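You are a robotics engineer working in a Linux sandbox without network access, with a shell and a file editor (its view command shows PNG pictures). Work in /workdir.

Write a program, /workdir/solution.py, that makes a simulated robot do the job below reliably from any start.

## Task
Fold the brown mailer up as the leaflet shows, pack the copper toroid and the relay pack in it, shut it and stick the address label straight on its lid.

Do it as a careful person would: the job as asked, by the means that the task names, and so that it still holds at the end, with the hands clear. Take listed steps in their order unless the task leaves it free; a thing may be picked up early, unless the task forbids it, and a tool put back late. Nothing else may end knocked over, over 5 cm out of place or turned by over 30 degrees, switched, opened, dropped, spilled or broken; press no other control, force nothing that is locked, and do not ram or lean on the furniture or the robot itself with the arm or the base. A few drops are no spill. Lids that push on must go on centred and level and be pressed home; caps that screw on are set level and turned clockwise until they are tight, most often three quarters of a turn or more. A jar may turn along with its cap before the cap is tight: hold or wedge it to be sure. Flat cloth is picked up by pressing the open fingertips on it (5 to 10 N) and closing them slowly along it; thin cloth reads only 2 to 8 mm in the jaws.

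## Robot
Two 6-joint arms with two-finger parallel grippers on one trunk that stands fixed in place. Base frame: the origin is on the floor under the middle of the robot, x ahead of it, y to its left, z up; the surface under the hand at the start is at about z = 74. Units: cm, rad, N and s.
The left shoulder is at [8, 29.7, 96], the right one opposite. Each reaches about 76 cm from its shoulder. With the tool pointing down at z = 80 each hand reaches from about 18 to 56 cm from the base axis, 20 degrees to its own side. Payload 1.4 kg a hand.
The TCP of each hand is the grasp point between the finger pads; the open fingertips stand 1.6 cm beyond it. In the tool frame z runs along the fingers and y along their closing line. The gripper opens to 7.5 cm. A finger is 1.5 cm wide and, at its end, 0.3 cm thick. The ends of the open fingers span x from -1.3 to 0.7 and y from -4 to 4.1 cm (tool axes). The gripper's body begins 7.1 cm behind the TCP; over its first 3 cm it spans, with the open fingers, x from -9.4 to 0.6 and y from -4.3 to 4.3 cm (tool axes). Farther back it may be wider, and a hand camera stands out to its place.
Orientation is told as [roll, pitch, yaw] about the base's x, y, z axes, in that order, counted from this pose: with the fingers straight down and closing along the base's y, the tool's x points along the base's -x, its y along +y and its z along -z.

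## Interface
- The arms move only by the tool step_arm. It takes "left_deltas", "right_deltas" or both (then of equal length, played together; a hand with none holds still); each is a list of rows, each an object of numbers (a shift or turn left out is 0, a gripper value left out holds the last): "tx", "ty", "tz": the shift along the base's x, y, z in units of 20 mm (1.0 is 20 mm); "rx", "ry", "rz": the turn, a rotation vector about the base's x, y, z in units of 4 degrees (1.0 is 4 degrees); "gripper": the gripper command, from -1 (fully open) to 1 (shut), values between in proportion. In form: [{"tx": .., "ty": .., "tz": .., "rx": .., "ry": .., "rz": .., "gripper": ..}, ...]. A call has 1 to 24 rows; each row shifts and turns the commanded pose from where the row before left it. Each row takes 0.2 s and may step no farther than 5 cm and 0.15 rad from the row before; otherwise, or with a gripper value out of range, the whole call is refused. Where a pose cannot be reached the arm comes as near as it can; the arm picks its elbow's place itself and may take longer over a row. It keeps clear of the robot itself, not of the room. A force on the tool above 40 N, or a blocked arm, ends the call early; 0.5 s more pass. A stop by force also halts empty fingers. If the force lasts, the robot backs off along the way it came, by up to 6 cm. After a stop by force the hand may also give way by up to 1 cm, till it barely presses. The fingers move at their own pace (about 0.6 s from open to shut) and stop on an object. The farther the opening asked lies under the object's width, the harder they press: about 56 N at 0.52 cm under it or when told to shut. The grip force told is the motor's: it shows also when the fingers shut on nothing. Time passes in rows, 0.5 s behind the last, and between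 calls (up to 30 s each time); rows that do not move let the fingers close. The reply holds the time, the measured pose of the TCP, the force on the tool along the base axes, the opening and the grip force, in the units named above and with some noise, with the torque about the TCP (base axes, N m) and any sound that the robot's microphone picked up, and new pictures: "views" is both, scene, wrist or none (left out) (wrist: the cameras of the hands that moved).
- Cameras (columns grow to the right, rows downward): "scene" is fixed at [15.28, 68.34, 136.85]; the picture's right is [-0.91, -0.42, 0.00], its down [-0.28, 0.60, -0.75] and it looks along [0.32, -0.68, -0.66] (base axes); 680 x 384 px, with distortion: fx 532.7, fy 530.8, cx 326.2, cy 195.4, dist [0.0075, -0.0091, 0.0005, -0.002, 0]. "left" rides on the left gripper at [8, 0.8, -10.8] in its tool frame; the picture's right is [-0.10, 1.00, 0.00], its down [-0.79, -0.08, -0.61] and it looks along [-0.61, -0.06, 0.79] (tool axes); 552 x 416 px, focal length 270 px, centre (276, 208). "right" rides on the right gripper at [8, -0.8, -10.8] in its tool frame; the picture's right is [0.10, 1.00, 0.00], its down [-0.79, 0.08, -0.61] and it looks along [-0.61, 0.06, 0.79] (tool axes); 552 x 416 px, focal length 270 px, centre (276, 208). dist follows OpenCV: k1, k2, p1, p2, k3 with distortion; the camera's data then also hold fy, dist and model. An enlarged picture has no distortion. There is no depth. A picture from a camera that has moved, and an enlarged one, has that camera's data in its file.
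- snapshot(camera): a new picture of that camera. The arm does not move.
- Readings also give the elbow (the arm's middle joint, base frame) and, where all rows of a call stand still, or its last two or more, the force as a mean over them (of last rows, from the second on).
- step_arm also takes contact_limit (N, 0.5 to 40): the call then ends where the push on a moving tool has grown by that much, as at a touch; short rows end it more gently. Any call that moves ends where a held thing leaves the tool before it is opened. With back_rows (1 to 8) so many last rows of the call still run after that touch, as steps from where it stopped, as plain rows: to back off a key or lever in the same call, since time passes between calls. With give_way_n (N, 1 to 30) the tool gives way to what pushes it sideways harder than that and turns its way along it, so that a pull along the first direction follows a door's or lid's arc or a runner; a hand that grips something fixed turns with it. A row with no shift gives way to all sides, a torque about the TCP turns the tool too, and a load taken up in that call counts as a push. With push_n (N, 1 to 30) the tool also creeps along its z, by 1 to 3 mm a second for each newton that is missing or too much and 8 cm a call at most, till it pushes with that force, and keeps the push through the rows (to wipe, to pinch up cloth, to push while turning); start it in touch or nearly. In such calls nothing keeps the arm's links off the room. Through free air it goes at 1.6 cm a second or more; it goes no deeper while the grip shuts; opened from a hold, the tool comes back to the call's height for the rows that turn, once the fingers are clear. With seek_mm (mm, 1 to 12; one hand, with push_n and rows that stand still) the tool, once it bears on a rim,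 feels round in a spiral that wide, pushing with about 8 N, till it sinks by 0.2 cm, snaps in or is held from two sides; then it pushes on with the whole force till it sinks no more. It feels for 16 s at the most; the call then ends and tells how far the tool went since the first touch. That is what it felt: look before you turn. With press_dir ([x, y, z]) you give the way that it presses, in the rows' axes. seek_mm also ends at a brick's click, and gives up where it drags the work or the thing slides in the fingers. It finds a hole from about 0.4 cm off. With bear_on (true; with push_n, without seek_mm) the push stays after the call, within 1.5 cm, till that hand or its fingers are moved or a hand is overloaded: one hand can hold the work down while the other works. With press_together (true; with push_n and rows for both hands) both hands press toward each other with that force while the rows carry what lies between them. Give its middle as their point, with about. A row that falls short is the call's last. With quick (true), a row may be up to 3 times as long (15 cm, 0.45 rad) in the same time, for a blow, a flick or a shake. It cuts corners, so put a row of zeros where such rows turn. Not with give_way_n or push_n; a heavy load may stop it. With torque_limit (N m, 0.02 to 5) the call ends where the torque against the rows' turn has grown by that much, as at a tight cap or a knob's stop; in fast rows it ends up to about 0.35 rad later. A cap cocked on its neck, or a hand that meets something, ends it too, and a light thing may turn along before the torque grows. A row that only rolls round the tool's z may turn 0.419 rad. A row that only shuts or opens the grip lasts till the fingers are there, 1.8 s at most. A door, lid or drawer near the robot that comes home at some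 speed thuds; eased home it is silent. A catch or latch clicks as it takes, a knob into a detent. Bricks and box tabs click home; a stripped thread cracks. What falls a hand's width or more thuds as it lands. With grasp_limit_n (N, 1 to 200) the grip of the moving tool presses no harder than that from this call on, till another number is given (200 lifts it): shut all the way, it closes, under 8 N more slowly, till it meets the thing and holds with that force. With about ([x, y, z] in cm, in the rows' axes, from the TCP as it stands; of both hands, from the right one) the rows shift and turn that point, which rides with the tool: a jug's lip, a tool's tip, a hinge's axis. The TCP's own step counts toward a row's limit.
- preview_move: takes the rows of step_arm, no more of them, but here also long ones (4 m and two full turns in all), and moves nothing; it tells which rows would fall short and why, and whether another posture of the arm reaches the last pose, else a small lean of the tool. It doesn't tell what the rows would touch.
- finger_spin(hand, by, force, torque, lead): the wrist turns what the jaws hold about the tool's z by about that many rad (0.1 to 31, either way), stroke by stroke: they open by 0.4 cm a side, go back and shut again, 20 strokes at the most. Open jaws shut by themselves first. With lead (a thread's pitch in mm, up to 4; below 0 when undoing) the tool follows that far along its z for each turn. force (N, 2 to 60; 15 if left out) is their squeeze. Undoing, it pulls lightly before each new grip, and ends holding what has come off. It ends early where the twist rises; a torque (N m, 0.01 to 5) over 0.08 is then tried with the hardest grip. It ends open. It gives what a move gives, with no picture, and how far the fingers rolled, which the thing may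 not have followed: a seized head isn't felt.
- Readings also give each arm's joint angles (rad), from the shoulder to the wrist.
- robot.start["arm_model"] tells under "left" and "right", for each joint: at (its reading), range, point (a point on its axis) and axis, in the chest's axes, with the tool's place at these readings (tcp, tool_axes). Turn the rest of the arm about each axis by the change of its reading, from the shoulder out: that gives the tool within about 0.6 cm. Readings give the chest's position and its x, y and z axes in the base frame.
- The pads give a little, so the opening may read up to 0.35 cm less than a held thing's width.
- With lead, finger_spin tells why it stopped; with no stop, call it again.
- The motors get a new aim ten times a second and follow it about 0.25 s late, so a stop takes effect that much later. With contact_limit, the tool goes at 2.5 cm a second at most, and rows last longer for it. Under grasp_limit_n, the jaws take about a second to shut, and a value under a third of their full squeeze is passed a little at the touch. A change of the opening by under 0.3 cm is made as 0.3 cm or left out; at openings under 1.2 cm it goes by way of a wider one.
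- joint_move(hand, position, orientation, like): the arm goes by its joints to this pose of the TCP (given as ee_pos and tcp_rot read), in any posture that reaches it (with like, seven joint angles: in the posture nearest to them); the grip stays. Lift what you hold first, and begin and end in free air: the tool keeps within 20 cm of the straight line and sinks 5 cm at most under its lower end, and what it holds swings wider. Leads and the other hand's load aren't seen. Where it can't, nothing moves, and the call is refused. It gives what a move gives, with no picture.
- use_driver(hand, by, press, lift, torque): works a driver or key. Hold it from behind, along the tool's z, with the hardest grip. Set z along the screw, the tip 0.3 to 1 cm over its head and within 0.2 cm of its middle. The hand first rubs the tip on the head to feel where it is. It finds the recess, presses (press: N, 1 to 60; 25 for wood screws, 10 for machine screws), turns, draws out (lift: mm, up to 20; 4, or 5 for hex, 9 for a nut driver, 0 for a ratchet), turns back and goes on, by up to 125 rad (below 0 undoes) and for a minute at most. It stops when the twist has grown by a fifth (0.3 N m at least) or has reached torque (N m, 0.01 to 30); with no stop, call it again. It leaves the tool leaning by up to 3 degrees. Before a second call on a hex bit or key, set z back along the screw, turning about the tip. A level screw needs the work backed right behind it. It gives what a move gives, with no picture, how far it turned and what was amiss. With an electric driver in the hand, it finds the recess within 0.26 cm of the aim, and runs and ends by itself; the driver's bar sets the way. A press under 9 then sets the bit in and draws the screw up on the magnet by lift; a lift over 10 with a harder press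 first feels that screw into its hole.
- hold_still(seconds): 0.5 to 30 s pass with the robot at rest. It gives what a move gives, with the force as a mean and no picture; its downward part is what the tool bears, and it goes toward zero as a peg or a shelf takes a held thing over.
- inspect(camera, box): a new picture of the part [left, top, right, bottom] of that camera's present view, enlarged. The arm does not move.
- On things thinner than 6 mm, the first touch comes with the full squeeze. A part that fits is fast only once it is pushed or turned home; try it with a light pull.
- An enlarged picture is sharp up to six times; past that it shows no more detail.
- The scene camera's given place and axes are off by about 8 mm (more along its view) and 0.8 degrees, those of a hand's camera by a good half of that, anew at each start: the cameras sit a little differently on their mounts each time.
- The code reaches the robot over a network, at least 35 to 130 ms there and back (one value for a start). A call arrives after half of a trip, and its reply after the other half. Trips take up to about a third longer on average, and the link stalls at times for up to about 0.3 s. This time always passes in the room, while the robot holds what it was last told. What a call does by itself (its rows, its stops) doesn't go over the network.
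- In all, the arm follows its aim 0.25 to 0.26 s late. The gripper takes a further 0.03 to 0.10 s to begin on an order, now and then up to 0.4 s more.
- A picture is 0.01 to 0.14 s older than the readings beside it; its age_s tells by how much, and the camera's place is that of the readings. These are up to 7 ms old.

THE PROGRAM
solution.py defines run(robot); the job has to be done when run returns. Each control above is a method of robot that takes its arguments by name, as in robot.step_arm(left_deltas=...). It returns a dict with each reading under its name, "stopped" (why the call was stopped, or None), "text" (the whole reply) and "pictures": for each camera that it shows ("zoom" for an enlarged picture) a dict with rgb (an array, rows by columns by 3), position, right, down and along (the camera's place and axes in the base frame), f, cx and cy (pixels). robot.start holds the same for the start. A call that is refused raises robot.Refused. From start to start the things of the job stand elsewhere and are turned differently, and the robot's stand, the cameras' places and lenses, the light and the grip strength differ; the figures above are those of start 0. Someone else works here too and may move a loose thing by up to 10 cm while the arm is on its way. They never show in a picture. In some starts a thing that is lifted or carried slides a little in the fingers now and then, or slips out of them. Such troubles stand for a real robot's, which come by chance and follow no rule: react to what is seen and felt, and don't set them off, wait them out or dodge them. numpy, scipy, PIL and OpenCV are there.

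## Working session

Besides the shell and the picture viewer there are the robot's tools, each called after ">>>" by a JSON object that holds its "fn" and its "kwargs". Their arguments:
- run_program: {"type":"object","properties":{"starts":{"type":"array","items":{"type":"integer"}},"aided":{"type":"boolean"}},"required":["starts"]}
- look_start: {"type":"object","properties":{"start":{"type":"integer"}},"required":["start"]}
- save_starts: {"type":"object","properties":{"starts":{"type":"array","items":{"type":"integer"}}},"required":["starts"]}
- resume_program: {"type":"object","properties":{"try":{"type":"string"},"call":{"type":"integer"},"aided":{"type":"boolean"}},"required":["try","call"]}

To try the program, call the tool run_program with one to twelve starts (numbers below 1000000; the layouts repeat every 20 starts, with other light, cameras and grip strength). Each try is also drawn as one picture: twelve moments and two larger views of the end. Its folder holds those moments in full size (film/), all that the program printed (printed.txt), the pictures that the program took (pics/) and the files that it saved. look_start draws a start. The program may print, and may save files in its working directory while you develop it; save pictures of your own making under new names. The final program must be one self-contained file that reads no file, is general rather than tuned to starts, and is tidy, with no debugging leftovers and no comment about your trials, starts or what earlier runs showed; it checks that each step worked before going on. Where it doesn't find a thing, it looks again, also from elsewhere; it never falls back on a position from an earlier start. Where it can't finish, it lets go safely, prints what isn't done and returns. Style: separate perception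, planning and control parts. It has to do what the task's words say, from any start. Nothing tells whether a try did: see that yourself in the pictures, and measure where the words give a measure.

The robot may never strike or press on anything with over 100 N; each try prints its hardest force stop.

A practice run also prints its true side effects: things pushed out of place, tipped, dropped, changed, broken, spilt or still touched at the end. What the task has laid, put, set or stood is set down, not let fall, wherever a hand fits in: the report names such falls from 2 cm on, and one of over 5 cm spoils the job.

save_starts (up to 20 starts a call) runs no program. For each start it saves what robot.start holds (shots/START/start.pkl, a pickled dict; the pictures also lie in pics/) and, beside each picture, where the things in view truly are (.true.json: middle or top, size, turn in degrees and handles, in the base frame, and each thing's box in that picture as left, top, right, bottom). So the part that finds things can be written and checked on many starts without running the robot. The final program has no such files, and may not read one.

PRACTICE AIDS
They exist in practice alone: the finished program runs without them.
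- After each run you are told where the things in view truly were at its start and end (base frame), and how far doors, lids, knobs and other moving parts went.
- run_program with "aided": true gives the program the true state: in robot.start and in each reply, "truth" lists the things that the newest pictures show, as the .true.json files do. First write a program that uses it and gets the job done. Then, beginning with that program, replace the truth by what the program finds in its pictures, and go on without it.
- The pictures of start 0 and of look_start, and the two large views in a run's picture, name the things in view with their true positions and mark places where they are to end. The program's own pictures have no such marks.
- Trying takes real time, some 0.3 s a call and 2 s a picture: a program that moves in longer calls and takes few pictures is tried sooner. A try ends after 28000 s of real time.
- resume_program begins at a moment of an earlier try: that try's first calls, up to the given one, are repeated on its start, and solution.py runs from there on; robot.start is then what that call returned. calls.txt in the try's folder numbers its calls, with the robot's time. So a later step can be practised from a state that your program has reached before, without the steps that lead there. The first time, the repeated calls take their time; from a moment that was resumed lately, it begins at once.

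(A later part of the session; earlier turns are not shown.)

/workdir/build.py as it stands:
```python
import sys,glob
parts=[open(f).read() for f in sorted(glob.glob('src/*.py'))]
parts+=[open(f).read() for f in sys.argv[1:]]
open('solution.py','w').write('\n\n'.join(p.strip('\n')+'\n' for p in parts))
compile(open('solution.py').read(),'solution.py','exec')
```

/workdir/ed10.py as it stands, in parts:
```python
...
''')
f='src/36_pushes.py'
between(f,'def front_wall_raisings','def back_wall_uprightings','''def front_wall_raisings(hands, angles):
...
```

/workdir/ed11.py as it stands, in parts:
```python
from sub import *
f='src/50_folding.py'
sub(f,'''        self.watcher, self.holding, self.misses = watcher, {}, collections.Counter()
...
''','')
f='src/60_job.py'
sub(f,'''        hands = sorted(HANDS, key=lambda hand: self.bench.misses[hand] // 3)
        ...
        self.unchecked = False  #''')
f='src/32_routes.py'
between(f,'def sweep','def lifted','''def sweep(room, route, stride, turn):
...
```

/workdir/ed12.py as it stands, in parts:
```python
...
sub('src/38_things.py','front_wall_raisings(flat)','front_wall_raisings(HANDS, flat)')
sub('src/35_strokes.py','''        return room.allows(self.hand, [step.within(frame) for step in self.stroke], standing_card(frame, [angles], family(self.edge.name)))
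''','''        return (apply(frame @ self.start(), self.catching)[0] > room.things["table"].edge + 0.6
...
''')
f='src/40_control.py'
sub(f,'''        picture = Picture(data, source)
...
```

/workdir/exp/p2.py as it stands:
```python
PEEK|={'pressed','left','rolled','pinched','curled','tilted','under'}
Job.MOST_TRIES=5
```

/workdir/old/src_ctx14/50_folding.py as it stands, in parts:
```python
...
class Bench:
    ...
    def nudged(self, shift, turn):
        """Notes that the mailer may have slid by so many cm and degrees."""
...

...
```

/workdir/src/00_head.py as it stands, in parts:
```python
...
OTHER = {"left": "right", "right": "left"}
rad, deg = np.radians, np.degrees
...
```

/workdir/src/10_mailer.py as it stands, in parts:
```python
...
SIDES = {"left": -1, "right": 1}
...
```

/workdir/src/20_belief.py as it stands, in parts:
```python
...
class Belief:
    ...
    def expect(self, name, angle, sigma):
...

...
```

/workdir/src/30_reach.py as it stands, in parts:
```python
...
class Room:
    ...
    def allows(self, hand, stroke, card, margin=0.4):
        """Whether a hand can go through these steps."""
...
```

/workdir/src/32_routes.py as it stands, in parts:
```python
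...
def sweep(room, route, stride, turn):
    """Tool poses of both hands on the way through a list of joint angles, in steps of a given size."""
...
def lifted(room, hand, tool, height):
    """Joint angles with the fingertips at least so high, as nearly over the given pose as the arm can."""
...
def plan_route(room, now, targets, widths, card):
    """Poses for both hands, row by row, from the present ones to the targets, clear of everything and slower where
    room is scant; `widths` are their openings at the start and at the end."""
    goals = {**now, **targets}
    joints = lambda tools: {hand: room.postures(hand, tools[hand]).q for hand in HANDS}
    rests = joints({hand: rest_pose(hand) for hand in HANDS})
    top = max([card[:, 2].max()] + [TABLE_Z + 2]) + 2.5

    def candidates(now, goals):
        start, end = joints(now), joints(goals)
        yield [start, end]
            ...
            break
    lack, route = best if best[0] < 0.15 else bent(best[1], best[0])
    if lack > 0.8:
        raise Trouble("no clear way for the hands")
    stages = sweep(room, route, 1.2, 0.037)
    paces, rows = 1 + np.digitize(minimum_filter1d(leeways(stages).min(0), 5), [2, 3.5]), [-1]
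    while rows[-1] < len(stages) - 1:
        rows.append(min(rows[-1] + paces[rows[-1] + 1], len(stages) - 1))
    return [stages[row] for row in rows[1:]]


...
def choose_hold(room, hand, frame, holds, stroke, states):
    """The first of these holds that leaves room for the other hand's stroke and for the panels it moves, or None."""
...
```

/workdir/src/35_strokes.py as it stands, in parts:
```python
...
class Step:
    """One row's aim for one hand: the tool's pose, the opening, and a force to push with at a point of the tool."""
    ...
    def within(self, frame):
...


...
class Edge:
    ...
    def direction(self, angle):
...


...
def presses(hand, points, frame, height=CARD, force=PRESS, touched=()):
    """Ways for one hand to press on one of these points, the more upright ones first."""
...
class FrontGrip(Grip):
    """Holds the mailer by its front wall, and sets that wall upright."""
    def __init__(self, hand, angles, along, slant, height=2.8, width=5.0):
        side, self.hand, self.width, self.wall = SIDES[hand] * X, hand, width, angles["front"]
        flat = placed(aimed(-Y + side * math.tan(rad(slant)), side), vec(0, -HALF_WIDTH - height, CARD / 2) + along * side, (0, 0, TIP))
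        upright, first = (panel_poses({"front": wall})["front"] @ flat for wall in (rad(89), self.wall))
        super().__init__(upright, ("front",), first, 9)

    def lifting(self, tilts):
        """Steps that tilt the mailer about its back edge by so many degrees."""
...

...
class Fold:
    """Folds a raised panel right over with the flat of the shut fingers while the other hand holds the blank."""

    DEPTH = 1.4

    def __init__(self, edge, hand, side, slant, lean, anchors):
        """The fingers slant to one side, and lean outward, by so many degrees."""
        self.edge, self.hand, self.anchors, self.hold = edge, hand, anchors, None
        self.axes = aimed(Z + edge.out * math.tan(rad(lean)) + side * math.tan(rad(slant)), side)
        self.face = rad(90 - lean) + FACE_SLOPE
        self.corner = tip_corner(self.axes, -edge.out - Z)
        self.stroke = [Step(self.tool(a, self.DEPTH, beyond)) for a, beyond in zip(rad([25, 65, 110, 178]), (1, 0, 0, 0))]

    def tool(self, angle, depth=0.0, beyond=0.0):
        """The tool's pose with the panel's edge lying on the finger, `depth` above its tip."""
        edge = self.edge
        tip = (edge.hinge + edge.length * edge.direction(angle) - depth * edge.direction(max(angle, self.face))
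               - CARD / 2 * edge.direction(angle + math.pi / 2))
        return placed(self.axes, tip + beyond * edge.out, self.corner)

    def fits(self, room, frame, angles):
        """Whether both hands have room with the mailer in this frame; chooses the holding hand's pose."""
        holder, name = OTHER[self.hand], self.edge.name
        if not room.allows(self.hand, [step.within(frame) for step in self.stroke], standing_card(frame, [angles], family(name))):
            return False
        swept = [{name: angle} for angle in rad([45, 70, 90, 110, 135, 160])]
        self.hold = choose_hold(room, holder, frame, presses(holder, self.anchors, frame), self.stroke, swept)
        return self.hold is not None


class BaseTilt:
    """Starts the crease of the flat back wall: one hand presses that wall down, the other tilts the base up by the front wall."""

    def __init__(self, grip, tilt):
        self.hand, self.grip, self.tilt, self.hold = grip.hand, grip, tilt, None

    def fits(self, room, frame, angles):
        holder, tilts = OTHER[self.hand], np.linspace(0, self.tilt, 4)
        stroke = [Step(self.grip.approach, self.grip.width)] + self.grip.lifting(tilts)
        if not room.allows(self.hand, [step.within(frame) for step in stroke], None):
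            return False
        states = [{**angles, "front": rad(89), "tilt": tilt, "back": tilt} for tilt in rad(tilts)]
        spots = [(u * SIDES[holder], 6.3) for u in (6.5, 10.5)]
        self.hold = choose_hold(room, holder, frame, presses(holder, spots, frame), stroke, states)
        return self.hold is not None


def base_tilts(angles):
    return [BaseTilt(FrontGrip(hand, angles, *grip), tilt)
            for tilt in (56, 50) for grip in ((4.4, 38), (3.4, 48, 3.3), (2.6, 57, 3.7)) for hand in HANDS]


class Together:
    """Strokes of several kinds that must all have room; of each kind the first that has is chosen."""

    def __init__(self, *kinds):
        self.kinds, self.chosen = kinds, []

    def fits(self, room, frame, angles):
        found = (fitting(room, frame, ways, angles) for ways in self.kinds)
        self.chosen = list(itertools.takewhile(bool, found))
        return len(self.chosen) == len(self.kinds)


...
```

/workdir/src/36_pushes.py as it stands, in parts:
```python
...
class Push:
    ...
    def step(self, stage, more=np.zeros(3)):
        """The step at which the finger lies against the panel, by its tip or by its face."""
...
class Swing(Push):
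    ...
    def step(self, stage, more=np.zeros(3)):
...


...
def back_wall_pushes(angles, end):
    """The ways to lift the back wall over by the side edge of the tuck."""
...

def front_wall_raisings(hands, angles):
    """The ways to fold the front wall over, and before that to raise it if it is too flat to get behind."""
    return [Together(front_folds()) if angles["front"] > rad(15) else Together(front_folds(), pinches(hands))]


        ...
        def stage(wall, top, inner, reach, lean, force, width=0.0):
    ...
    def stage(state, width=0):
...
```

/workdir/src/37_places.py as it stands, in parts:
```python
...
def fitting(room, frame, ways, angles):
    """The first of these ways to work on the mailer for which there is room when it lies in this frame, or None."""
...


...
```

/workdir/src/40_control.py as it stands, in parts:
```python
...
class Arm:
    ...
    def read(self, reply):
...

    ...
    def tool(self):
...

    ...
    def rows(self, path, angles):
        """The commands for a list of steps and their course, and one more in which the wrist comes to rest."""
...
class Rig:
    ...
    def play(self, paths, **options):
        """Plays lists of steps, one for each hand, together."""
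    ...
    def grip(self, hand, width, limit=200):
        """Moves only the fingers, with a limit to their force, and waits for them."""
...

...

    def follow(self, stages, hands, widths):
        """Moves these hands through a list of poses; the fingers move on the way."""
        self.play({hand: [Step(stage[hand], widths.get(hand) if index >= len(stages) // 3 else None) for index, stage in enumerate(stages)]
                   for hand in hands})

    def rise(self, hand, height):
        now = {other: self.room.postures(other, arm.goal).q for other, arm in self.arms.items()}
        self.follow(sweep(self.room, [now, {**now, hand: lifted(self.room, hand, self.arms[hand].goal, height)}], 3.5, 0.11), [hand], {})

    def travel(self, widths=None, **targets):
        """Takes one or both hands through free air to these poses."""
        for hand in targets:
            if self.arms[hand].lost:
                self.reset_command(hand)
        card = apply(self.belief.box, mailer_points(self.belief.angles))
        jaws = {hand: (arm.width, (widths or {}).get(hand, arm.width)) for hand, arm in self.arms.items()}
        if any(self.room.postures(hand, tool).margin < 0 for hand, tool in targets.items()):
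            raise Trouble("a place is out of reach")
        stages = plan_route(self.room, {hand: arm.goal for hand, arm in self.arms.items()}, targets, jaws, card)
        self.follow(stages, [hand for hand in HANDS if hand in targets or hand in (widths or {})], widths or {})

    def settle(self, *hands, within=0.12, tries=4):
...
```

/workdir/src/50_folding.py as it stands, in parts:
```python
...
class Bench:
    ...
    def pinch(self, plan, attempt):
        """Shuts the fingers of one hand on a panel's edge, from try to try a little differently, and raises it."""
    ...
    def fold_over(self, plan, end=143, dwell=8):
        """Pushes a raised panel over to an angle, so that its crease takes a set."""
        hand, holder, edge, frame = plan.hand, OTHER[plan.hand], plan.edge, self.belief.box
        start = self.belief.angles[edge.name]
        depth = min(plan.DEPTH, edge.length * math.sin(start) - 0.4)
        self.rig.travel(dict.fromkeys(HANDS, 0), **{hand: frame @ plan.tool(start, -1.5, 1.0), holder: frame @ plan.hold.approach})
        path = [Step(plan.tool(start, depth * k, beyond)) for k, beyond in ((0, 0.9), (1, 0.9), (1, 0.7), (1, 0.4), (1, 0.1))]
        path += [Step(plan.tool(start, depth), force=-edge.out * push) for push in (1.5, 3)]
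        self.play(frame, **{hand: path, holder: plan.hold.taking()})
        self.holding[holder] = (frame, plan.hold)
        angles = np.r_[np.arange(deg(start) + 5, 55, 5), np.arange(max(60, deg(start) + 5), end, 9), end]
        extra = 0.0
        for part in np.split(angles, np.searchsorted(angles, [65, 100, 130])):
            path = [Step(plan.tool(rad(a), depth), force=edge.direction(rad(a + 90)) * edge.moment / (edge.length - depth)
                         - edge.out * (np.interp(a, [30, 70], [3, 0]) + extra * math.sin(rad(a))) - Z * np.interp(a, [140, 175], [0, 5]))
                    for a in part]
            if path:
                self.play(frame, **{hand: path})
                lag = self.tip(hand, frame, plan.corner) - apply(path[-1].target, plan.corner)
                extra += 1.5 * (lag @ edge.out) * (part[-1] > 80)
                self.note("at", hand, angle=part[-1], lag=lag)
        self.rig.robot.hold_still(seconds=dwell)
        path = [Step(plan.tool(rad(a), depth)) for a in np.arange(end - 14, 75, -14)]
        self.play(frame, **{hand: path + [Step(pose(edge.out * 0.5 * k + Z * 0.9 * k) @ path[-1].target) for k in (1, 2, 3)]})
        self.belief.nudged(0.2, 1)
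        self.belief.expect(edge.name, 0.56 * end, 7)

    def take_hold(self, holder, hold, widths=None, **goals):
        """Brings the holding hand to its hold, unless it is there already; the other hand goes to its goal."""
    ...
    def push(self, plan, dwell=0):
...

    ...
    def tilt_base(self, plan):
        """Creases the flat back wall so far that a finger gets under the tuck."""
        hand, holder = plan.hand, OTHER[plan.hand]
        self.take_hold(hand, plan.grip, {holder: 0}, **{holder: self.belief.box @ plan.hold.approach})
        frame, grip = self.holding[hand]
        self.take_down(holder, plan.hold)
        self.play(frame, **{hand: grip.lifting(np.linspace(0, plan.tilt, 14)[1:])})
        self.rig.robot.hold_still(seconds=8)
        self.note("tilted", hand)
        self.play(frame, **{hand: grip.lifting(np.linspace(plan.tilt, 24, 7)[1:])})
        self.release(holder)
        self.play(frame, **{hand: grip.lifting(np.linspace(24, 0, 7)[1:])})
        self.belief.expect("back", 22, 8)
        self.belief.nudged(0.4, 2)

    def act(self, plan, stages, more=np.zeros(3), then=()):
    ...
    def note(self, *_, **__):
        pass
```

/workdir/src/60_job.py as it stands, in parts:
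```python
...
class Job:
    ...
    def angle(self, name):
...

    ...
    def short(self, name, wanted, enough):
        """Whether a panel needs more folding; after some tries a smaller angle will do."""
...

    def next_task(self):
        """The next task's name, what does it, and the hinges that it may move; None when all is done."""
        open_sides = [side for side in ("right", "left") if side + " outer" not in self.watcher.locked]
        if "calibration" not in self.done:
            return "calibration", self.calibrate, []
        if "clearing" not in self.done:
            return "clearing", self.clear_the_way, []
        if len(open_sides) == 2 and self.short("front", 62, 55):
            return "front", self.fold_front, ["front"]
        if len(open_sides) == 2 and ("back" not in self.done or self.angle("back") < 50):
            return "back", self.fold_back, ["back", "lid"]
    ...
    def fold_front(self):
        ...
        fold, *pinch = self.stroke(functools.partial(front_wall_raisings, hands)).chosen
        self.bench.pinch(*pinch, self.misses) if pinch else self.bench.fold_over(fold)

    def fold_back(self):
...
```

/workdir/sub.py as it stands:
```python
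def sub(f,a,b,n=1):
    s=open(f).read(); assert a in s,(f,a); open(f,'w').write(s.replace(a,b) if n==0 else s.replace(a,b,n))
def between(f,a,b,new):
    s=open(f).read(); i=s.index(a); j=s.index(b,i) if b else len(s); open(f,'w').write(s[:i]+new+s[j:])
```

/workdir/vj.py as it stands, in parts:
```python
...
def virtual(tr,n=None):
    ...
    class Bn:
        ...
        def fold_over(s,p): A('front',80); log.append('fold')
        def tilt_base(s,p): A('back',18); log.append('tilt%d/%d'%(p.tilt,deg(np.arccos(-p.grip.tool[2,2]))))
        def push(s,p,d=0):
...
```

```bash
cd /workdir && cat > ed.py <<'E'
from sub import *
sub('src/32_routes.py','''room is scant; `widths` are their openings at the start and at the end."""''','''room is scant, and the row from which on the fingers may move; `widths` are their openings at the start and at the end."""''')
sub('src/32_routes.py','''    return [stages[row] for row in rows[1:]]
''','''    return [stages[row] for row in rows[1:]], np.searchsorted(rows[1:], len(stages) // 3)
''')
sub('src/40_control.py','''    def follow(self, stages, hands, widths):
        """Moves these hands through a list of poses; the fingers move on the way."""
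        self.play({hand: [Step(stage[hand], widths.get(hand) if index >= len(stages) // 3 else None) for index, stage in enumerate(stages)]
                   for hand in hands})

''','')
sub('src/40_control.py','''        self.follow(sweep(self.room, [now, {**now, hand: lifted(self.room, hand, self.arms[hand].goal, height)}], 3.5, 0.11), [hand], {})
''','''        stages = sweep(self.room, [now, {**now, hand: lifted(self.room, hand, self.arms[hand].goal, height)}], 3.5, 0.11)
        self.play({hand: [Step(stage[hand]) for stage in stages]})
''')
sub('src/40_control.py','''        """Takes one or both hands through free air to these poses."""
''','''        """Takes one or both hands through free air to these poses; the fingers move on the way."""
        widths = widths or {}
''')
sub('src/40_control.py','(widths or {}).get(hand, arm.width)','widths.get(hand, arm.width)')
sub('src/40_control.py','''        stages = plan_route(self.room, {hand: arm.goal for hand, arm in self.arms.items()}, targets, jaws, card)
        self.follow(stages, [hand for hand in HANDS if hand in targets or hand in (widths or {})], widths or {})
''','''        stages, clear = plan_route(self.room, {hand: arm.goal for hand, arm in self.arms.items()}, targets, jaws, card)
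        self.play({hand: [Step(stage[hand], jaws[hand][int(row >= clear)]) for row, stage in enumerate(stages)]
                   for hand in HANDS if hand in targets or hand in widths})
''')
# longer reach-in for slanted grips
sub('src/35_strokes.py','''        super().__init__(upright, ("front",), first, 9)
''','''        super().__init__(upright, ("front",), first, 9, np.interp(slant, [38, 57], [5, 6.5]))
''')
# base tilt with hand-over
s=open('src/35_strokes.py').read(); a=s.index('class BaseTilt:'); b=s.index('class Together:'); open('src/35_strokes.py','w').write(s[:a]+s[b:])
sub('src/36_pushes.py','''def front_wall_raisings(''','''class BaseTilt:
    """Starts the crease of the flat back wall: one hand presses that wall down, the other tilts the base up by the front wall
    and then goes under the tuck."""

    LEAST_SET = rad(15)

    def __init__(self, grip, tilt, end):
        self.hand, self.grip, self.tilt, self.end = grip.hand, grip, tilt, end
        self.hold = self.push = None

    def fits(self, room, frame, angles):
        holder, tilts = OTHER[self.hand], np.linspace(0, self.tilt, 4)
        stroke = [Step(self.grip.approach, self.grip.width)] + self.grip.lifting(tilts)
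        if not room.allows(self.hand, [step.within(frame) for step in stroke], None):
            return False
        states = [{**angles, "front": rad(89), "tilt": tilt, "back": tilt} for tilt in rad(tilts)]
        spots = [(u * SIDES[holder], 6.3) for u in (6.5, 10.5)]
        self.hold = choose_hold(room, holder, frame, presses(holder, spots, frame), stroke, states)
        if self.hold is None:
            return False
        raised_wall = {**angles, "back": self.LEAST_SET}
        self.push = fitting(room, frame, (push for push in back_wall_pushes(raised_wall, self.end) if push.hand == self.hand), raised_wall)
        return self.push is not None


def base_tilts(angles):
    grips = [FrontGrip(hand, angles, *grip) for grip in ((4.4, 38), (3.4, 48, 3.3), (2.6, 57, 3.7)) for hand in HANDS]
    return [BaseTilt(grip, tilt, end) for end in (132, 100) for tilt in (56, 50) for grip in grips]


def front_wall_raisings(''')
sub('src/50_folding.py','''        """Creases the flat back wall so far that a finger gets under the tuck."""''','''        """Creases the flat back wall so far that a finger gets under the tuck, and lifts it over; one hand always holds the base."""''')
sub('src/50_folding.py','''        self.belief.expect("back", 22, 8)
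        self.belief.nudged(0.4, 2)
''','''        self.play(frame, **{hand: [Step(grip.tool, force=grip.force)] * 2})
        self.belief.expect("back", 22, 6)
        self.belief.nudged(0.4, 2)
        self.take_hold(holder, plan.push.hold)
        self.note("handed", holder)
        self.push(plan.push)
''')
sub('src/35_strokes.py','DEPTH = 1.4','DEPTH = 1.8')
sub('src/50_folding.py','''        depth = min(plan.DEPTH, edge.length * math.sin(start) - 0.4)
''','''        depth = min(plan.DEPTH, edge.length * math.sin(start) - 0.3)
''')
sub('src/50_folding.py','''            path = [Step(plan.tool(rad(a), depth), force=edge.direction(rad(a + 90)) * edge.moment / (edge.length - depth)
''','''            path = [Step(plan.tool(rad(a), np.interp(a, [45, 85], [depth, plan.DEPTH])),
                         force=edge.direction(rad(a + 90)) * edge.moment / (edge.length - plan.DEPTH)
''')
sub('src/50_folding.py','''        path = [Step(plan.tool(rad(a), depth)) for a in np.arange(end - 14, 75, -14)]''','''        path = [Step(plan.tool(rad(a), plan.DEPTH)) for a in np.arange(end - 14, 75, -14)]''')
sub('src/60_job.py','''        if len(open_sides) == 2 and self.short("front", 62, 55):''','''        if len(open_sides) == 2 and self.angle("back") < 9 and self.angle("front") < (70 if self.tries["folding over"] < 3 else 55):''')
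sub('src/60_job.py','''        self.bench.pinch(*pinch, self.misses) if pinch else self.bench.fold_over(fold)
''','''        if pinch:
            return self.bench.pinch(*pinch, self.misses)
        self.tries["folding over"] += 1
        self.bench.fold_over(fold)
''')
sub('vj.py',"A('back',18); log.append('tilt%d/%d'%(p.tilt,","A('back',64 if p.end>120 else 50); log.append('tilt%s%d/%d/%d'%(p.hand[0],p.end,p.tilt,")
E
python3 ed.py && grep -n "plan_route\|\.follow(" src/*.py; sed -i "s/'under'}/'under','handed'}/" exp/p2.py; python3 build.py exp/live.py exp/p2.py; cat an25.py | head -5; (python3 vj.py 134_start100 134_start104 134_start111 134_start103 > vj1.txt 2>&1 &) ; python3 vj.py 134_start101 134_start105 134_start106 134_start107 134_start113 134_start115; cat vj1.txt
```

```text
src/32_routes.py:28:def plan_route(room, now, targets, widths, card):
src/40_control.py:194:        stages, clear = plan_route(self.room, {hand: arm.goal for hand, arm in self.arms.items()}, targets, jaws, card)
exec(open('an0.py').read())
def pics_of(path):
    D=pickle.load(open(path,'rb')); out=[]
    for d in D['pics']:
        p=Picture.__new__(Picture); p.__dict__.update(d); p.smooth=cv2.GaussianBlur(p.rgb.astype(np.float32),(0,0),0.7)+4; p.warmth=1-p.smooth[...,2]/p.smooth[...,0]; p.__dict__.setdefault('sleeves',np.zeros((0,3))); out.append(p)
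134_start101 L1 [36. -9. 125.] park cl S[37  -4 -160] S[38  0 -92] pinch fold tiltr132/56/57 l rbe lbe lfe rfe roll roll pack rl pack cl rw lw t shut S[38 -9 -88] peelr DONE 12s
134_start105 L5 [43.  6. -85.] park rl pinch fold C[38  0 -92] tiltr132/56/57 l rbe lbe lfe rfe roll roll pack rl pack cl rw lw t shut peelr DONE 20s
134_start106 L6 [40. -19. -122.] park rl park cl pinch fold C[38  0 -92] tiltr132/56/57 l rbe lbe lfe rfe roll roll pack rl pack cl rw lw t C[38  0 -96] shut peelr DONE 31s
134_start107 L7 [38. -14. 34.] park rl park cl S[37 -2 -39] pinch fold C[38  0 -92] tiltl132/50/57 l rbe lbe lfe rfe roll C[38  6 -92] roll pack rl pack cl C[38  3 -92] rw lw t shut peelr DONE 28s
134_start113 L13 [28. -6. -87.] park rl park cl S[38 12 -92] pinch fold tiltr132/56/57 C[38  9 -96] l rbe lbe lfe C[38  3 -92] rfe roll C[38 12 -92] roll pack rl pack cl C[38  3 -92] rw lw t shut peelr DONE 22s
134_start115 L15 [35. -10. -90.] park rl park cl pinch fold C[38  0 -92] tiltl132/50/57 l rbe lbe lfe rfe roll roll pack rl pack cl rw lw t shut S[38 -18 -88] peelr DONE 12s
134_start100 L0 [30.  10. -117.] park rl (32s) park cl !! front: there is no room for the hands 35s
134_start104 L4 [28.  2. -68.] S[33  0 -127] pinch fold C[30  6 -92] tiltr132/56/48 (21s) C[38 -3 -96] l C[38 -21 -92] rbe lbe C[38 -3 -92] lfe rfe roll roll pack rl pack cl rw lw t shut peelr DONE 63s
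```

```bash
cd /workdir && cat vj1.txt | tail -2; grep -E 'TASK|move' runs/134_start100/out.txt | head -20; cat src/37_places.py
```

```text
134_start100 L0 [30.  10. -117.] park rl (32s) park cl !! front: there is no room for the hands 35s
134_start104 L4 [28.  2. -68.] S[33  0 -127] pinch fold C[30  6 -92] tiltr132/56/48 (21s) C[38 -3 -96] l C[38 -21 -92] rbe lbe C[38 -3 -92] lfe rfe roll roll pack rl pack cl rw lw t shut peelr DONE 63s
TASK calibration call 27 t 37 real 46 cpu 6
TASK clearing call 53 t 81 real 94 cpu 12
TASK clearing call 79 t 146 real 193 cpu 43
TASK clearing call 104 t 182 real 220 cpu 44
TASK front call 108 t 184 real 223 cpu 45
  move [  29.7   10.  -116.7] -> [  30.   15. -127.]
TASK front call 142 t 245 real 288 cpu 54
TASK front call 162 t 286 real 337 cpu 57
TASK back call 175 t 319 real 378 cpu 60
  move [  30.7   14.5 -127.1] -> [ 28.5   3.  -92. ]
# ---------------------------------------------------------------- planning: where the mailer should lie

BEST_PLACE = level(37.5, 0, rad(-92))


def fitting(room, frame, ways, angles):
    """The first of these ways to work on the mailer for which there is room when it lies in this frame, or None."""
    return next((way for way in ways if way.fits(room, frame, angles)), None)


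def mailer_room(room, frames, angles):
    """For each frame, how far the mailer stays from the things around it, from the robot, and from toppling off the table."""
    shape = mailer_points(angles)
    shape = shape[np.unique(np.rint(shape / 2.2), axis=0, return_index=True)[1]]
    shape = np.vstack([shape[::3], Model(np.eye(4), angles).points[::3]])
    gaps = []
    for part in np.array_split(np.asarray(frames), len(frames) // 1000 + 1):
        points = shape @ np.swapaxes(part[:, :3, :3], 1, 2) + part[:, None, :3, 3]
        limits = [thing.distance(points) for thing in room.things.values()] + [points[..., 0] - 10.5]
        limits.append(np.where(shape[:, 2] > 1.2, room.BEAM.distance(points), np.inf))
        gaps.append(np.minimum(np.min(limits, (0, 2)), part[:, 0, 3] + 3.5 * part[:, 0, 1] - room.things["table"].edge - 5))
    return np.concatenate(gaps)


def awkwardness(frame, wanted):
    shift = np.abs(frame[:2, 3] - wanted[:2, 3])
    return shift @ [1, 0.12] + 0.3 * deg(abs(wrap(yaw_of(frame) - yaw_of(wanted))))


def best_frame(room, wanted, angles, suits):
    """The frame nearest to the wanted one in which the mailer has room and which suits the next job, also if it is
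    missed a little; or None."""
    frames = sorted((level(wanted[0, 3] + x, y, yaw_of(wanted) + rad(turn)) for x in np.arange(-9, 7.6, 1.5)
                     for y in wanted[1, 3] + np.arange(-21, 22, 3) for turn in (0, -4, 4, -9, 9, -16, 16, -25, 25, -35, 35)),
                    key=lambda frame: awkwardness(frame, wanted))
    front = 11.5 if angles["front"] < rad(55) else 6
    frames = [frame for frame, spare in zip(frames, mailer_room(room, frames, angles))
              if spare > 0.7 and min(apply(frame, vec(u, -front, 0))[0] for u in (-4, 4)) > room.things["table"].edge]
    fallback = None
    for frame in filter(suits, frames[:200]):
        if all(suits(frame @ level(0, 0.6 * way, rad(2 * way), 0)) for way in (-1, 1)):
            return frame
        fallback = frame if fallback is None else fallback
    return fallback


def frames_between(start, goal):
    count = max(1, math.ceil(max(np.array(gap(start, goal)) / [1.2, rad(4)])))
    return [blend(start, goal, share) for share in np.linspace(0, 1, count + 1)]


def plan_slide(room, start, goal, angles):
    """Frames, closely spaced, through which the mailer can slide from one to another."""
    direct = frames_between(start, goal)
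    spare = mailer_room(room, direct, angles)
    if spare.min() > min(spare[0], spare[-1], 1.5) - 0.25:
        return direct
    axes = np.arange(16, 54, 1.5), np.arange(-26, 27, 2.0), rad(np.arange(0, 360, 10))
    states = np.stack(np.meshgrid(*axes, indexing="ij"), -1)
    index = np.arange(states.size // 3).reshape(states.shape[:3])
    frames = np.array([level(*state) for state in states.reshape(-1, 3)])
    toll = 1 + 12 * np.maximum(0, 2 - mailer_room(room, frames, angles)) ** 2
    toll[np.r_[index[[0, -1]].ravel(), index[:, [0, -1]].ravel()]] = 1e6
    links = [(index.ravel(), np.roll(index, step, (0, 1, 2)).ravel(), np.linalg.norm(np.multiply(step, [1.5, 2, 2.6])))
             for step in itertools.product((-1, 0, 1), repeat=3) if any(step)]
    first, second, costs = (np.concatenate(parts) for parts in zip(*[(a, b, length * (toll[a] + toll[b])) for a, b, length in links]))
    nearest = lambda frame: np.argmin(np.linalg.norm(frames[:, :2] - frame[:2], axis=(1, 2)) + 1e-5 * toll
                                      + 20 * np.linalg.norm(frames[:, :2, 0] - frame[:2, 0], axis=1))
    before = dijkstra(csr_matrix((costs, (first, second))), indices=nearest(goal), return_predecessors=True)[1]
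    nodes = [nearest(start)]
    while before[nodes[-1]] >= 0:
        nodes.append(before[nodes[-1]])
    corners = [start] + list(frames[nodes[1:-1]]) + [goal]
    spare, path, here = mailer_room(room, corners, angles), [start], 0
    while here < len(corners) - 1:
        there = next((k for k in range(len(corners) - 1, here + 1, -1)
                      if mailer_room(room, frames_between(corners[here], corners[k]), angles).min()
                      > min(spare[here:k + 1].min(), 1.5) - 0.25), here + 1)
        path, here = path + frames_between(corners[here], corners[there])[1:], there
    return path


class Slide:
    """Slides the mailer along as much of a path as both hands can, with their shut fingertips pressed on the card."""

    PRESS, DRAG = 7.0, 0.27  # N; and the share of that which it takes to move the card
    SPOTS = [(side * u, v) for side in (-1, 1) for u, v in
             ((17.8, 0), (11.6, 0), (6.5, -2.5), (6.5, 2.5), (6, -7.4), (6, 7.4), (5.5, 12.4), (5.5, 16.6), (3.5, 21.3))]
    LEANS = ((6, 0), (14, 6), (10, -12), (24, 8), (10, 20), (22, 22), (34, 12))  # toward the hand's side, and toward the robot

    def __init__(self, room, path, angles):
        shut, path = angles["lid"] > rad(80), path[:20]
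        spots = np.array([(u, 0, HEIGHT + CARD) for u in (-6.3, 6.3)] if shut else
                         [(*spot, CARD) for spot in self.SPOTS if lies_flat(spot, angles)])
        card = None if shut else standing_card(path[0], [angles])
        tracks = np.stack([apply(frame, spots) for frame in path], 1)
        merit = lambda a, b, count: count + 0.08 * min(np.linalg.norm(spots[a.spot] - spots[b.spot]), 24) - 0.06 * (a.lean + b.lean)
        pairs = [(a, b) for a, b in itertools.product(*[self.ways(room, hand, tracks, card) for hand in HANDS])
                 if np.linalg.norm(spots[a.spot] - spots[b.spot]) > 10]
        best, bound = (-np.inf, None, 0), lambda pair: merit(*pair, min(way.count for way in pair))
        for a, b in sorted(pairs, key=bound, reverse=True)[:150]:
            if bound((a, b)) <= best[0]:
                break
            count = min(a.count, b.count)
            count = np.sum(np.minimum.accumulate(clearance(a.centres[:count], b.centres[:count], a.radii)) > ARM_GAP + 1.5)
            if count > 1 and merit(a, b, count) > best[0]:
                best = (merit(a, b, count), (a, b), count)
        if best[1] is None:
            raise Trouble("no room to slide the mailer")
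        self.path = path[:best[2]]
        self.tools = {hand: way.tools[:best[2]] for hand, way in zip(HANDS, best[1])}

    def ways(self, room, hand, tracks, card):
        """For each spot's track, the poses of a hand that follow it farthest."""
        side = -SIDES[hand] * Y
        leans = [(lean, turn) for lean in self.LEANS for turn in (45, 0, 90)]
        tools = np.array([Press(leaning_axes(side, -X, *lean, turn), np.zeros(3)).tool for lean, turn in leans])
        tools = tools[None, :, None] + np.pad(tracks[:, None, :, :, None], [(0, 0)] * 3 + [(0, 1), (3, 0)])
        postures = room.postures(hand, tools)
        spare = np.minimum(room.leeway(hand, postures), room.body_leeway(hand, postures) - 1.5 - room.caution)
        spare = np.minimum(spare, tracks[:, None, :, 0] - room.things["table"].edge - 1)
        spare[..., 0] = np.minimum(spare[..., 0], room.leeway(hand, room.postures(hand, raised(tools[:, :, 0], 3)), card))
        spare[..., 1:][np.abs(np.diff(postures.q, axis=2)).max(-1) > 1] = 0
        counts = np.sum(np.minimum.accumulate(spare, 2) > 1.2, 2)
        slants = np.array([math.hypot(*lean) for lean, _ in leans])
        return [types.SimpleNamespace(spot=spot, count=counts[spot, k], lean=slants[k], tools=tools[spot, k],
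                                      centres=postures.centres[spot, k], radii=postures.radii)
                for spot in range(len(tracks)) for k in np.argsort(0.06 * slants - counts[spot], kind="stable")[:8] if counts[spot, k] > 1]


class Carry:
    """Slides the mailer along as much of a path as a hand can that grips its front wall."""

    def __init__(self, room, path, angles):
        card, self.path = standing_card(path[0], [angles], ("front",)), []
        for grip, hand in [(grip, hand) for hand in HANDS for grip in front_grips(hand, angles) + [FrontGrip(hand, angles, 2.4, 17)]]:
            if not room.allows(hand, [Step(path[0] @ tool, grip.width) for tool in (grip.approach, grip.first)], card):
                continue
            postures = room.postures(hand, np.array(path)[:, None] @ np.array([grip.approach, grip.tool]), grip.width)
            count = np.sum(np.minimum.accumulate(room.leeway(hand, postures).min(1)) > 0.8 + room.caution)
            if count > len(self.path):
                self.hand, self.grip, self.path = hand, grip, path[:count]


def vantage(room, hand, target, bearings, elevations, distances, card):
    """The first pose with room for the hand from which its camera sees a point clear of the fingers; failing that, the roomiest."""
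    lens = vec(8, 0, -10.8)
    tools = [placed(aimed(side * math.cos(rad(up + 16)) + Z * math.sin(rad(up + 16)), side),
                    target + distance * (side * math.cos(rad(up)) + Z * math.sin(rad(up))), lens)
             for side in map(heading, bearings) for distance in distances for up in elevations]
    spare = room.leeway(hand, room.postures(hand, tools, OPEN), card)
    return tools[np.argmax(np.minimum(spare, 1.5))]


def vantages(room, box, angles):
    """Poses from which both hands see the whole mailer."""
    points = apply(box, mailer_points(angles))
    middle = (points.min(0) + points.max(0)) / 2 * [1, 1, 0] + Z * (TABLE_Z + 4)
    for turn in (0, 15, 30):
        tools = {hand: vantage(room, hand, middle, -side * rad(np.array([125, 110, 140, 95, 75]) - turn), (42, 36, 48), (38, 34), points)
                 for hand, side in SIDES.items()}
        left, right = (room.postures(hand, tools[hand]) for hand in HANDS)
        if clearance(left.centres, right.centres, left.radii) > ARM_GAP + 2:
            return tools
    return {hand: rest_pose(hand, 100) for hand in HANDS}


def survey_poses(shift):
    """Poses of both hands that between them show the whole table."""
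    for x, y, z, turn, lean in ((25, 27, 101, -20, 0), (25, 27, 101, 22, 0), (38, 24, 99, -5, 28)):
        yield {hand: pose((x + shift, -side * (y - shift), z - shift / 2), rot(Z * rad(-side * turn)) @ rot(-Y * rad(lean)) @ TOOL_DOWN) for hand, side in SIDES.items()}


def calibration_poses(room, hand, middle):
    """Varied poses from which a hand sees the flat blank."""
    side = SIDES[hand]
    tools = [pose(middle + [x, side * y, z], rot(Z * rad(side * turn)) @ rot(Y * rad(pitch)) @ rot(X * rad(side * roll)) @ TOOL_DOWN)
             for x, y, z, turn, pitch, roll in ((5, -10, 14, 0, 0, 0), (3, -4, 10, 50, -25, 0), (0, 0, 10, -20, -25, 20),
                                                (0, -4, 9, 30, 0, -25), (3, -9, 8, 80, -10, 0), (3, 0, 8, 0, -20, 0))]
    return [tool for tool, spare in zip(tools, room.leeway(hand, room.postures(hand, tools, OPEN))) if spare > 1]
```

```bash
cd /workdir && cat > ed.py <<'E'
from sub import *
sub('src/35_strokes.py','''[Step(self.tool(a, self.DEPTH, beyond)) for a, beyond in zip(rad([25, 65, 110, 178]), (1, 0, 0, 0))]''','''[Step(self.tool(rad(angle), depth, beyond))
                       for angle, depth, beyond in ((25, 1.4, 1), (65, 1.6, 0), (110, self.DEPTH, 0), (155, self.DEPTH, 0))]''')
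E
python3 ed.py; python3 build.py exp/live.py exp/p2.py; timeout 100 python3 vj.py 134_start100; cat vj1.txt | tail -2
```

```text
134_start100 L0 [30.  10. -117.] park rl (34s) park cl !! front: there is no room for the hands 38s
134_start111 L11 [20. -0. -95.] park cl S[33  3 -92] pinch fold tiltr132/56/48 l C[38  3 -92] rbe lbe lfe rfe roll roll pack rl pack cl rw lw t C[38 -9 -88] shut (31s) S[38  3 -76] peelr DONE 51s
134_start103 L3 [34. -6. -92.] park cl S[38  0 -92] pinch fold tiltl132/50/57 l rbe lbe lfe rfe roll roll pack rl pack cl rw lw t shut peelr DONE 9s
```

>>> {"fn": "run_program", "kwargs": {"starts": [120,121,123,124,125,126,127,131,133,154,135,137], "aided": true}}

```text
start 120: the program ran to its end; ended at 440 s after 224 calls; force stops 0; side effects: none; picture: runs/135_start120/film.png
truly, at the start (base frame, cm): brown mailer middle [30.8, 9.6, 74.1], turned -117.0 degrees; copper toroid middle [30.2, 29.4, 74.8], turned 84.0 degrees; brown mailer inside top [31.1, 9.4, 74.3], turned -117.0 degrees; relay pack middle [48.2, 26.7, 74.8], turned -68.0 degrees; address label middle [40.0, -22.6, 81.6], turned -54.0 degrees; brown mailer left inner wall middle [38.8, 25.5, 74.1], turned to -0.0 degrees (shut 90.0, open 0.0); brown mailer left wall top middle [37.4, 22.8, 74.1], turned to -0.0 degrees (shut 90.0, open 0.0); brown mailer left front ear middle [29.0, 22.1, 74.1], turned to -0.0 degrees (shut 90.0, open 0.0); brown mailer left outer wall middle [36.0, 20.0, 74.1], turned to -0.0 degrees (shut 90.0, open 0.0); brown mailer right wall top middle [24.2, -3.6, 74.1], turned to -0.0 degrees (shut 90.0, open 0.0); brown mailer right inner wall middle [22.8, -6.4, 74.1], turned to -0.0 degrees (shut 90.0, open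 0.0); brown mailer right outer wall middle [25.6, -0.8, 74.1], turned to -0.0 degrees (shut 90.0, open 0.0); brown mailer right back ear middle [32.6, -3.0, 74.1], turned to 0.0 degrees (shut 90.0, open 0.0); brown mailer left back ear middle [41.9, 15.7, 74.1], turned to 0.0 degrees (shut 90.0, open 0.0); brown mailer right front ear middle [19.7, 3.5, 74.1], turned to -0.0 degrees (shut 90.0, open 0.0); brown mailer front wall middle [24.2, 12.9, 74.1], turned to 0.0 degrees (shut 90.0, open 0.0)
truly, at the end (base frame, cm): brown mailer middle [32.6, 11.7, 74.2], turned -126.0 degrees; copper toroid middle [25.7, 40.2, 74.8], turned 23.0 degrees; brown mailer inside top [32.9, 11.4, 74.3], turned -126.0 degrees; address label middle [40.0, -22.6, 81.6], turned -54.0 degrees; brown mailer left front ear middle [34.6, 23.1, 76.7], turned to -1.4 degrees (shut 90.0, open 0.0); label feeder middle [44.6, -19.2, 77.7], turned -54.0 degrees; brown mailer left inner wall middle [43.0, 26.1, 74.2], turned to 0.1 degrees (shut 90.0, open 0.0); brown mailer left wall top middle [41.2, 23.6, 74.2], turned to -0.1 degrees (shut 90.0, open 0.0); brown mailer left outer wall middle [39.4, 21.1, 74.2], turned to 0.1 degrees (shut 90.0, open 0.0); brown mailer front wall middle [28.5, 14.6, 76.9], turned to 79.6 degrees (shut 90.0, open 0.0); brown mailer left back ear middle [44.5, 15.9, 74.2], turned to 0.2 degrees (shut 90.0, open 0.0); brown mailer back wall middle [38.5, 7.4, 74.1], turned to 0.0 degrees (shut 90.0, open 0.0); brown mailer left lid wing middle [50.0, 11.0, 74.2], turned to 0.0 degrees (shut 90.0, open 0.0); brown mailer right lid wing middle [38.6, -4.7, 74.2], turned to 0.0 degrees (shut 90.0, open 0.0); brown mailer right front ear middle [22.3, 6.2, 76.7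], turned to -1.4 degrees (shut 90.0, open 0.0); brown mailer lid middle [44.3, 3.1, 74.2], turned to 0.0 degrees (shut 90.0, open 0.0)
truly, parts that move: brown mailer left inner wall turns from 90 (shut) to 0 (open) degrees: -0 at the start, -0 to 0.3 on the way, 0.1 at the end; brown mailer left wall top turns from 90 (shut) to 0 (open) degrees: -0 at the start, -0.3 to -0 on the way, -0.1 at the end; brown mailer left front ear turns from 90 (shut) to 0 (open) degrees: -0 at the start, -1.5 to 0.1 on the way, -1.4 at the end; brown mailer left outer wall turns from 90 (shut) to 0 (open) degrees: -0 at the start, -0 to 0.3 on the way, 0.1 at the end; brown mailer right wall top turns from 90 (shut) to 0 (open) degrees: -0 at the start, -0 to -0 on the way, -0 at the end; brown mailer right inner wall turns from 90 (shut) to 0 (open) degrees: -0 at the start, -0 to -0 on the way, -0 at the end; brown mailer right outer wall turns from 90 (shut) to 0 (open) degrees: -0 at the start, -0 to 0.4 on the way, 0.1 at the end; brown mailer right back ear turns from 90 (shut) to 0 (open) degrees: 0 at the start, 0 to 0 on the way, 0 at the end

start 121: the program ran to its end; ended at 1381 s after 694 calls; force stops 0; side effects: none; picture: runs/135_start121/film.png
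truly, at the start (base frame, cm): brown mailer middle [36.0, -9.8, 74.1], turned 124.0 degrees; copper toroid middle [37.2, 8.5, 74.8], turned -155.0 degrees; brown mailer inside top [35.7, -10.0, 74.3], turned 124.0 degrees; relay pack middle [46.8, 29.0, 74.8], turned 97.0 degrees; address label middle [36.9, -48.6, 81.6], turned -89.0 degrees; brown mailer left back ear middle [36.0, -22.5, 74.1], turned to 0.0 degrees (shut 90.0, open 0.0); brown mailer left lid wing middle [29.5, -26.0, 74.1], turned to 0.0 degrees (shut 90.0, open 0.0); brown mailer left outer wall middle [42.6, -19.4, 74.1], turned to -0.0 degrees (shut 90.0, open 0.0); brown mailer left wall top middle [44.4, -22.0, 74.1], turned to -0.0 degrees (shut 90.0, open 0.0); brown mailer left inner wall middle [46.1, -24.5, 74.1], turned to -0.0 degrees (shut 90.0, open 0.0); brown mailer back wall middle [30.0, -13.9, 74.1], turned to -0.0 degrees (shut 90.0, open 0.0); brown mailer lid middle [24.0, -18.0, 74.1], turned to -0.0 degrees (shut 90.0, open 0.0); brown mailer right inner wall middle [26.0, 4.9, 74.1], turned to 0.0 degrees (shut 90.0, open 0.0); brown mailer right front ear middle [36.1, 2.9, 74.1], turned to -0.0 degrees (shut 90.0, open 0.0); brown mailer right wall top middle [27.7, 2.4, 74.1], turned to -0.0 degrees (shut 90.0, open 0.0); brown mailer right outer wall middle [29.5, -0.2, 74.1], turned to -0.0 degrees (shut 90.0, open 0.0)
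truly, at the end (base frame, cm): brown mailer middle [33.8, -0.5, 74.1], turned -93.0 degrees; copper toroid middle [35.5, -4.9, 75.1], turned 92.0 degrees; brown mailer inside top [34.2, -0.6, 74.3], turned -93.0 degrees; relay pack middle [35.6, 2.5, 75.1], turned 87.0 degrees; address label middle [36.9, -48.6, 81.6], turned -89.0 degrees; brown mailer right lid wing middle [35.3, -8.4, 83.8], turned to 87.3 degrees (shut 90.0, open 0.0); brown mailer left lid wing middle [36.2, 7.4, 83.8], turned to 78.1 degrees (shut 90.0, open 0.0); label feeder middle [42.6, -48.4, 77.7], turned -89.0 degrees; brown mailer right wall top middle [33.3, -9.1, 79.8], turned to 80.8 degrees (shut 90.0, open 0.0); brown mailer left wall top middle [34.3, 8.0, 79.7], turned to 90.7 degrees (shut 90.0, open 0.0); brown mailer right outer wall middle [33.3, -9.4, 77.0], turned to 89.6 degrees (shut 90.0, open 0.0); brown mailer right back ear middle [35.9, -9.2, 76.8], turned to 89.4 degrees (shut 90.0, open 0.0); brown mailer right inner wall middle [33.3, -8.7, 77.1], turned to 98.4 degrees (shut 90.0, open 0.0); brown mailer left outer wall middle [34.3, 8.3, 77.0], turned to 89.5 degrees (shut 90.0, open 0.0); brown mailer left inner wall middle [34.3, 7.6, 77.0], turned to 88.5 degrees (shut 90.0, open 0.0); brown mailer tuck flap middle [34.6, -0.6, 89.0], turned to 66.0 degrees (shut 90.0, open 0.0)
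truly, parts that move: brown mailer left back ear turns from 90 (shut) to 0 (open) degrees: 0 at the start, -16.8 to 151.2 on the way, 89.4 at the end; brown mailer left lid wing turns from 90 (shut) to 0 (open) degrees: 0 at the start, -0.1 to 151 on the way, 78.1 at the end; brown mailer left outer wall turns from 90 (shut) to 0 (open) degrees: -0 at the start, -0.1 to 90.4 on the way, 89.5 at the end; brown mailer left wall top turns from 90 (shut) to 0 (open) degrees: -0 at the start, -0.1 to 98.6 on the way, 90.7 at the end; brown mailer left inner wall turns from 90 (shut) to 0 (open) degrees: -0 at the start, -0 to 109.6 on the way, 88.5 at the end; brown mailer back wall turns from 90 (shut) to 0 (open) degrees: -0 at the start, -0.1 to 143.9 on the way, 90.1 at the end; brown mailer lid turns from 90 (shut) to 0 (open) degrees: -0 at the start, -10.6 to 23.4 on the way, 8.8 at the end; brown mailer right inner wall turns from 90 (shut) to 0 (open) degrees: 0 at the start, 0 to 109.4 on the way, 98.4 at the end

start 123: the program ran to its end; ended at 1134 s after 595 calls; force stops 0; side effects: none; picture: runs/135_start123/film.png
truly, at the start (base frame, cm): brown mailer middle [33.1, -7.2, 74.1], turned -93.0 degrees; copper toroid middle [49.9, 7.8, 74.8], turned 71.0 degrees; brown mailer inside top [33.5, -7.2, 74.3], turned -93.0 degrees; relay pack middle [60.4, 19.8, 74.8], turned -178.0 degrees; address label middle [42.9, -42.1, 81.6], turned -123.0 degrees; brown mailer right wall top middle [32.4, -22.0, 74.1], turned to -0.0 degrees (shut 90.0, open 0.0); brown mailer right outer wall middle [32.5, -18.9, 74.1], turned to -0.0 degrees (shut 90.0, open 0.0); brown mailer right inner wall middle [32.2, -25.0, 74.1], turned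 to 0.0 degrees (shut 90.0, open 0.0); brown mailer right back ear middle [39.8, -18.0, 74.1], turned to 0.0 degrees (shut 90.0, open 0.0); brown mailer right front ear middle [25.4, -17.3, 74.1], turned to -0.0 degrees (shut 90.0, open 0.0); brown mailer right lid wing middle [47.1, -17.7, 74.1], turned to 0.0 degrees (shut 90.0, open 0.0); brown mailer back wall middle [40.5, -7.6, 74.1], turned to -0.0 degrees (shut 90.0, open 0.0); brown mailer front wall middle [25.8, -6.8, 74.1], turned to -0.0 degrees (shut 90.0, open 0.0); brown mailer lid middle [47.7, -8.0, 74.1], turned to -0.0 degrees (shut 90.0, open 0.0); label feeder middle [47.6, -45.3, 77.7], turned -123.0 degrees; brown mailer tuck flap middle [54.5, -8.3, 74.1], turned to -0.0 degrees (shut 90.0, open 0.0)
truly, at the end (base frame, cm): brown mailer middle [33.2, 1.5, 74.1], turned -94.0 degrees; copper toroid middle [34.9, -2.5, 75.1], turned 11.0 degrees; brown mailer inside top [33.5, 1.4, 74.3], turned -94.0 degrees; relay pack middle [35.5, 3.9, 75.1], turned 86.0 degrees; address label middle [42.9, -42.1, 81.6], turned -123.0 degrees; brown mailer left lid wing middle [34.3, 9.1, 82.5], turned to 90.8 degrees (shut 90.0, open 0.0); brown mailer left wall top middle [33.8, 10.0, 79.8], turned to 84.7 degrees (shut 90.0, open 0.0); label feeder middle [47.6, -45.3, 77.7], turned -123.0 degrees; brown mailer left outer wall middle [33.8, 10.3, 77.0], turned to 89.5 degrees (shut 90.0, open 0.0); brown mailer left inner wall middle [33.8, 9.6, 77.1], turned to 94.5 degrees (shut 90.0, open 0.0); brown mailer right lid wing middle [33.1, -6.3, 82.5], turned to 87.2 degrees (shut 90.0, open 0.0); brown mailer right wall top middle [32.5, -7.0, 79.8], turned to 82.1 degrees (shut 90.0, open 0.0);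 brown mailer tuck flap middle [30.9, 1.6, 86.6], turned to 78.9 degrees (shut 90.0, open 0.0); brown mailer right outer wall middle [32.5, -7.4, 77.0], turned to 89.5 degrees (shut 90.0, open 0.0); brown mailer lid middle [35.4, 1.3, 83.6], turned to 28.8 degrees (shut 90.0, open 0.0); brown mailer right inner wall middle [32.5, -6.6, 77.1], turned to 97.1 degrees (shut 90.0, open 0.0)
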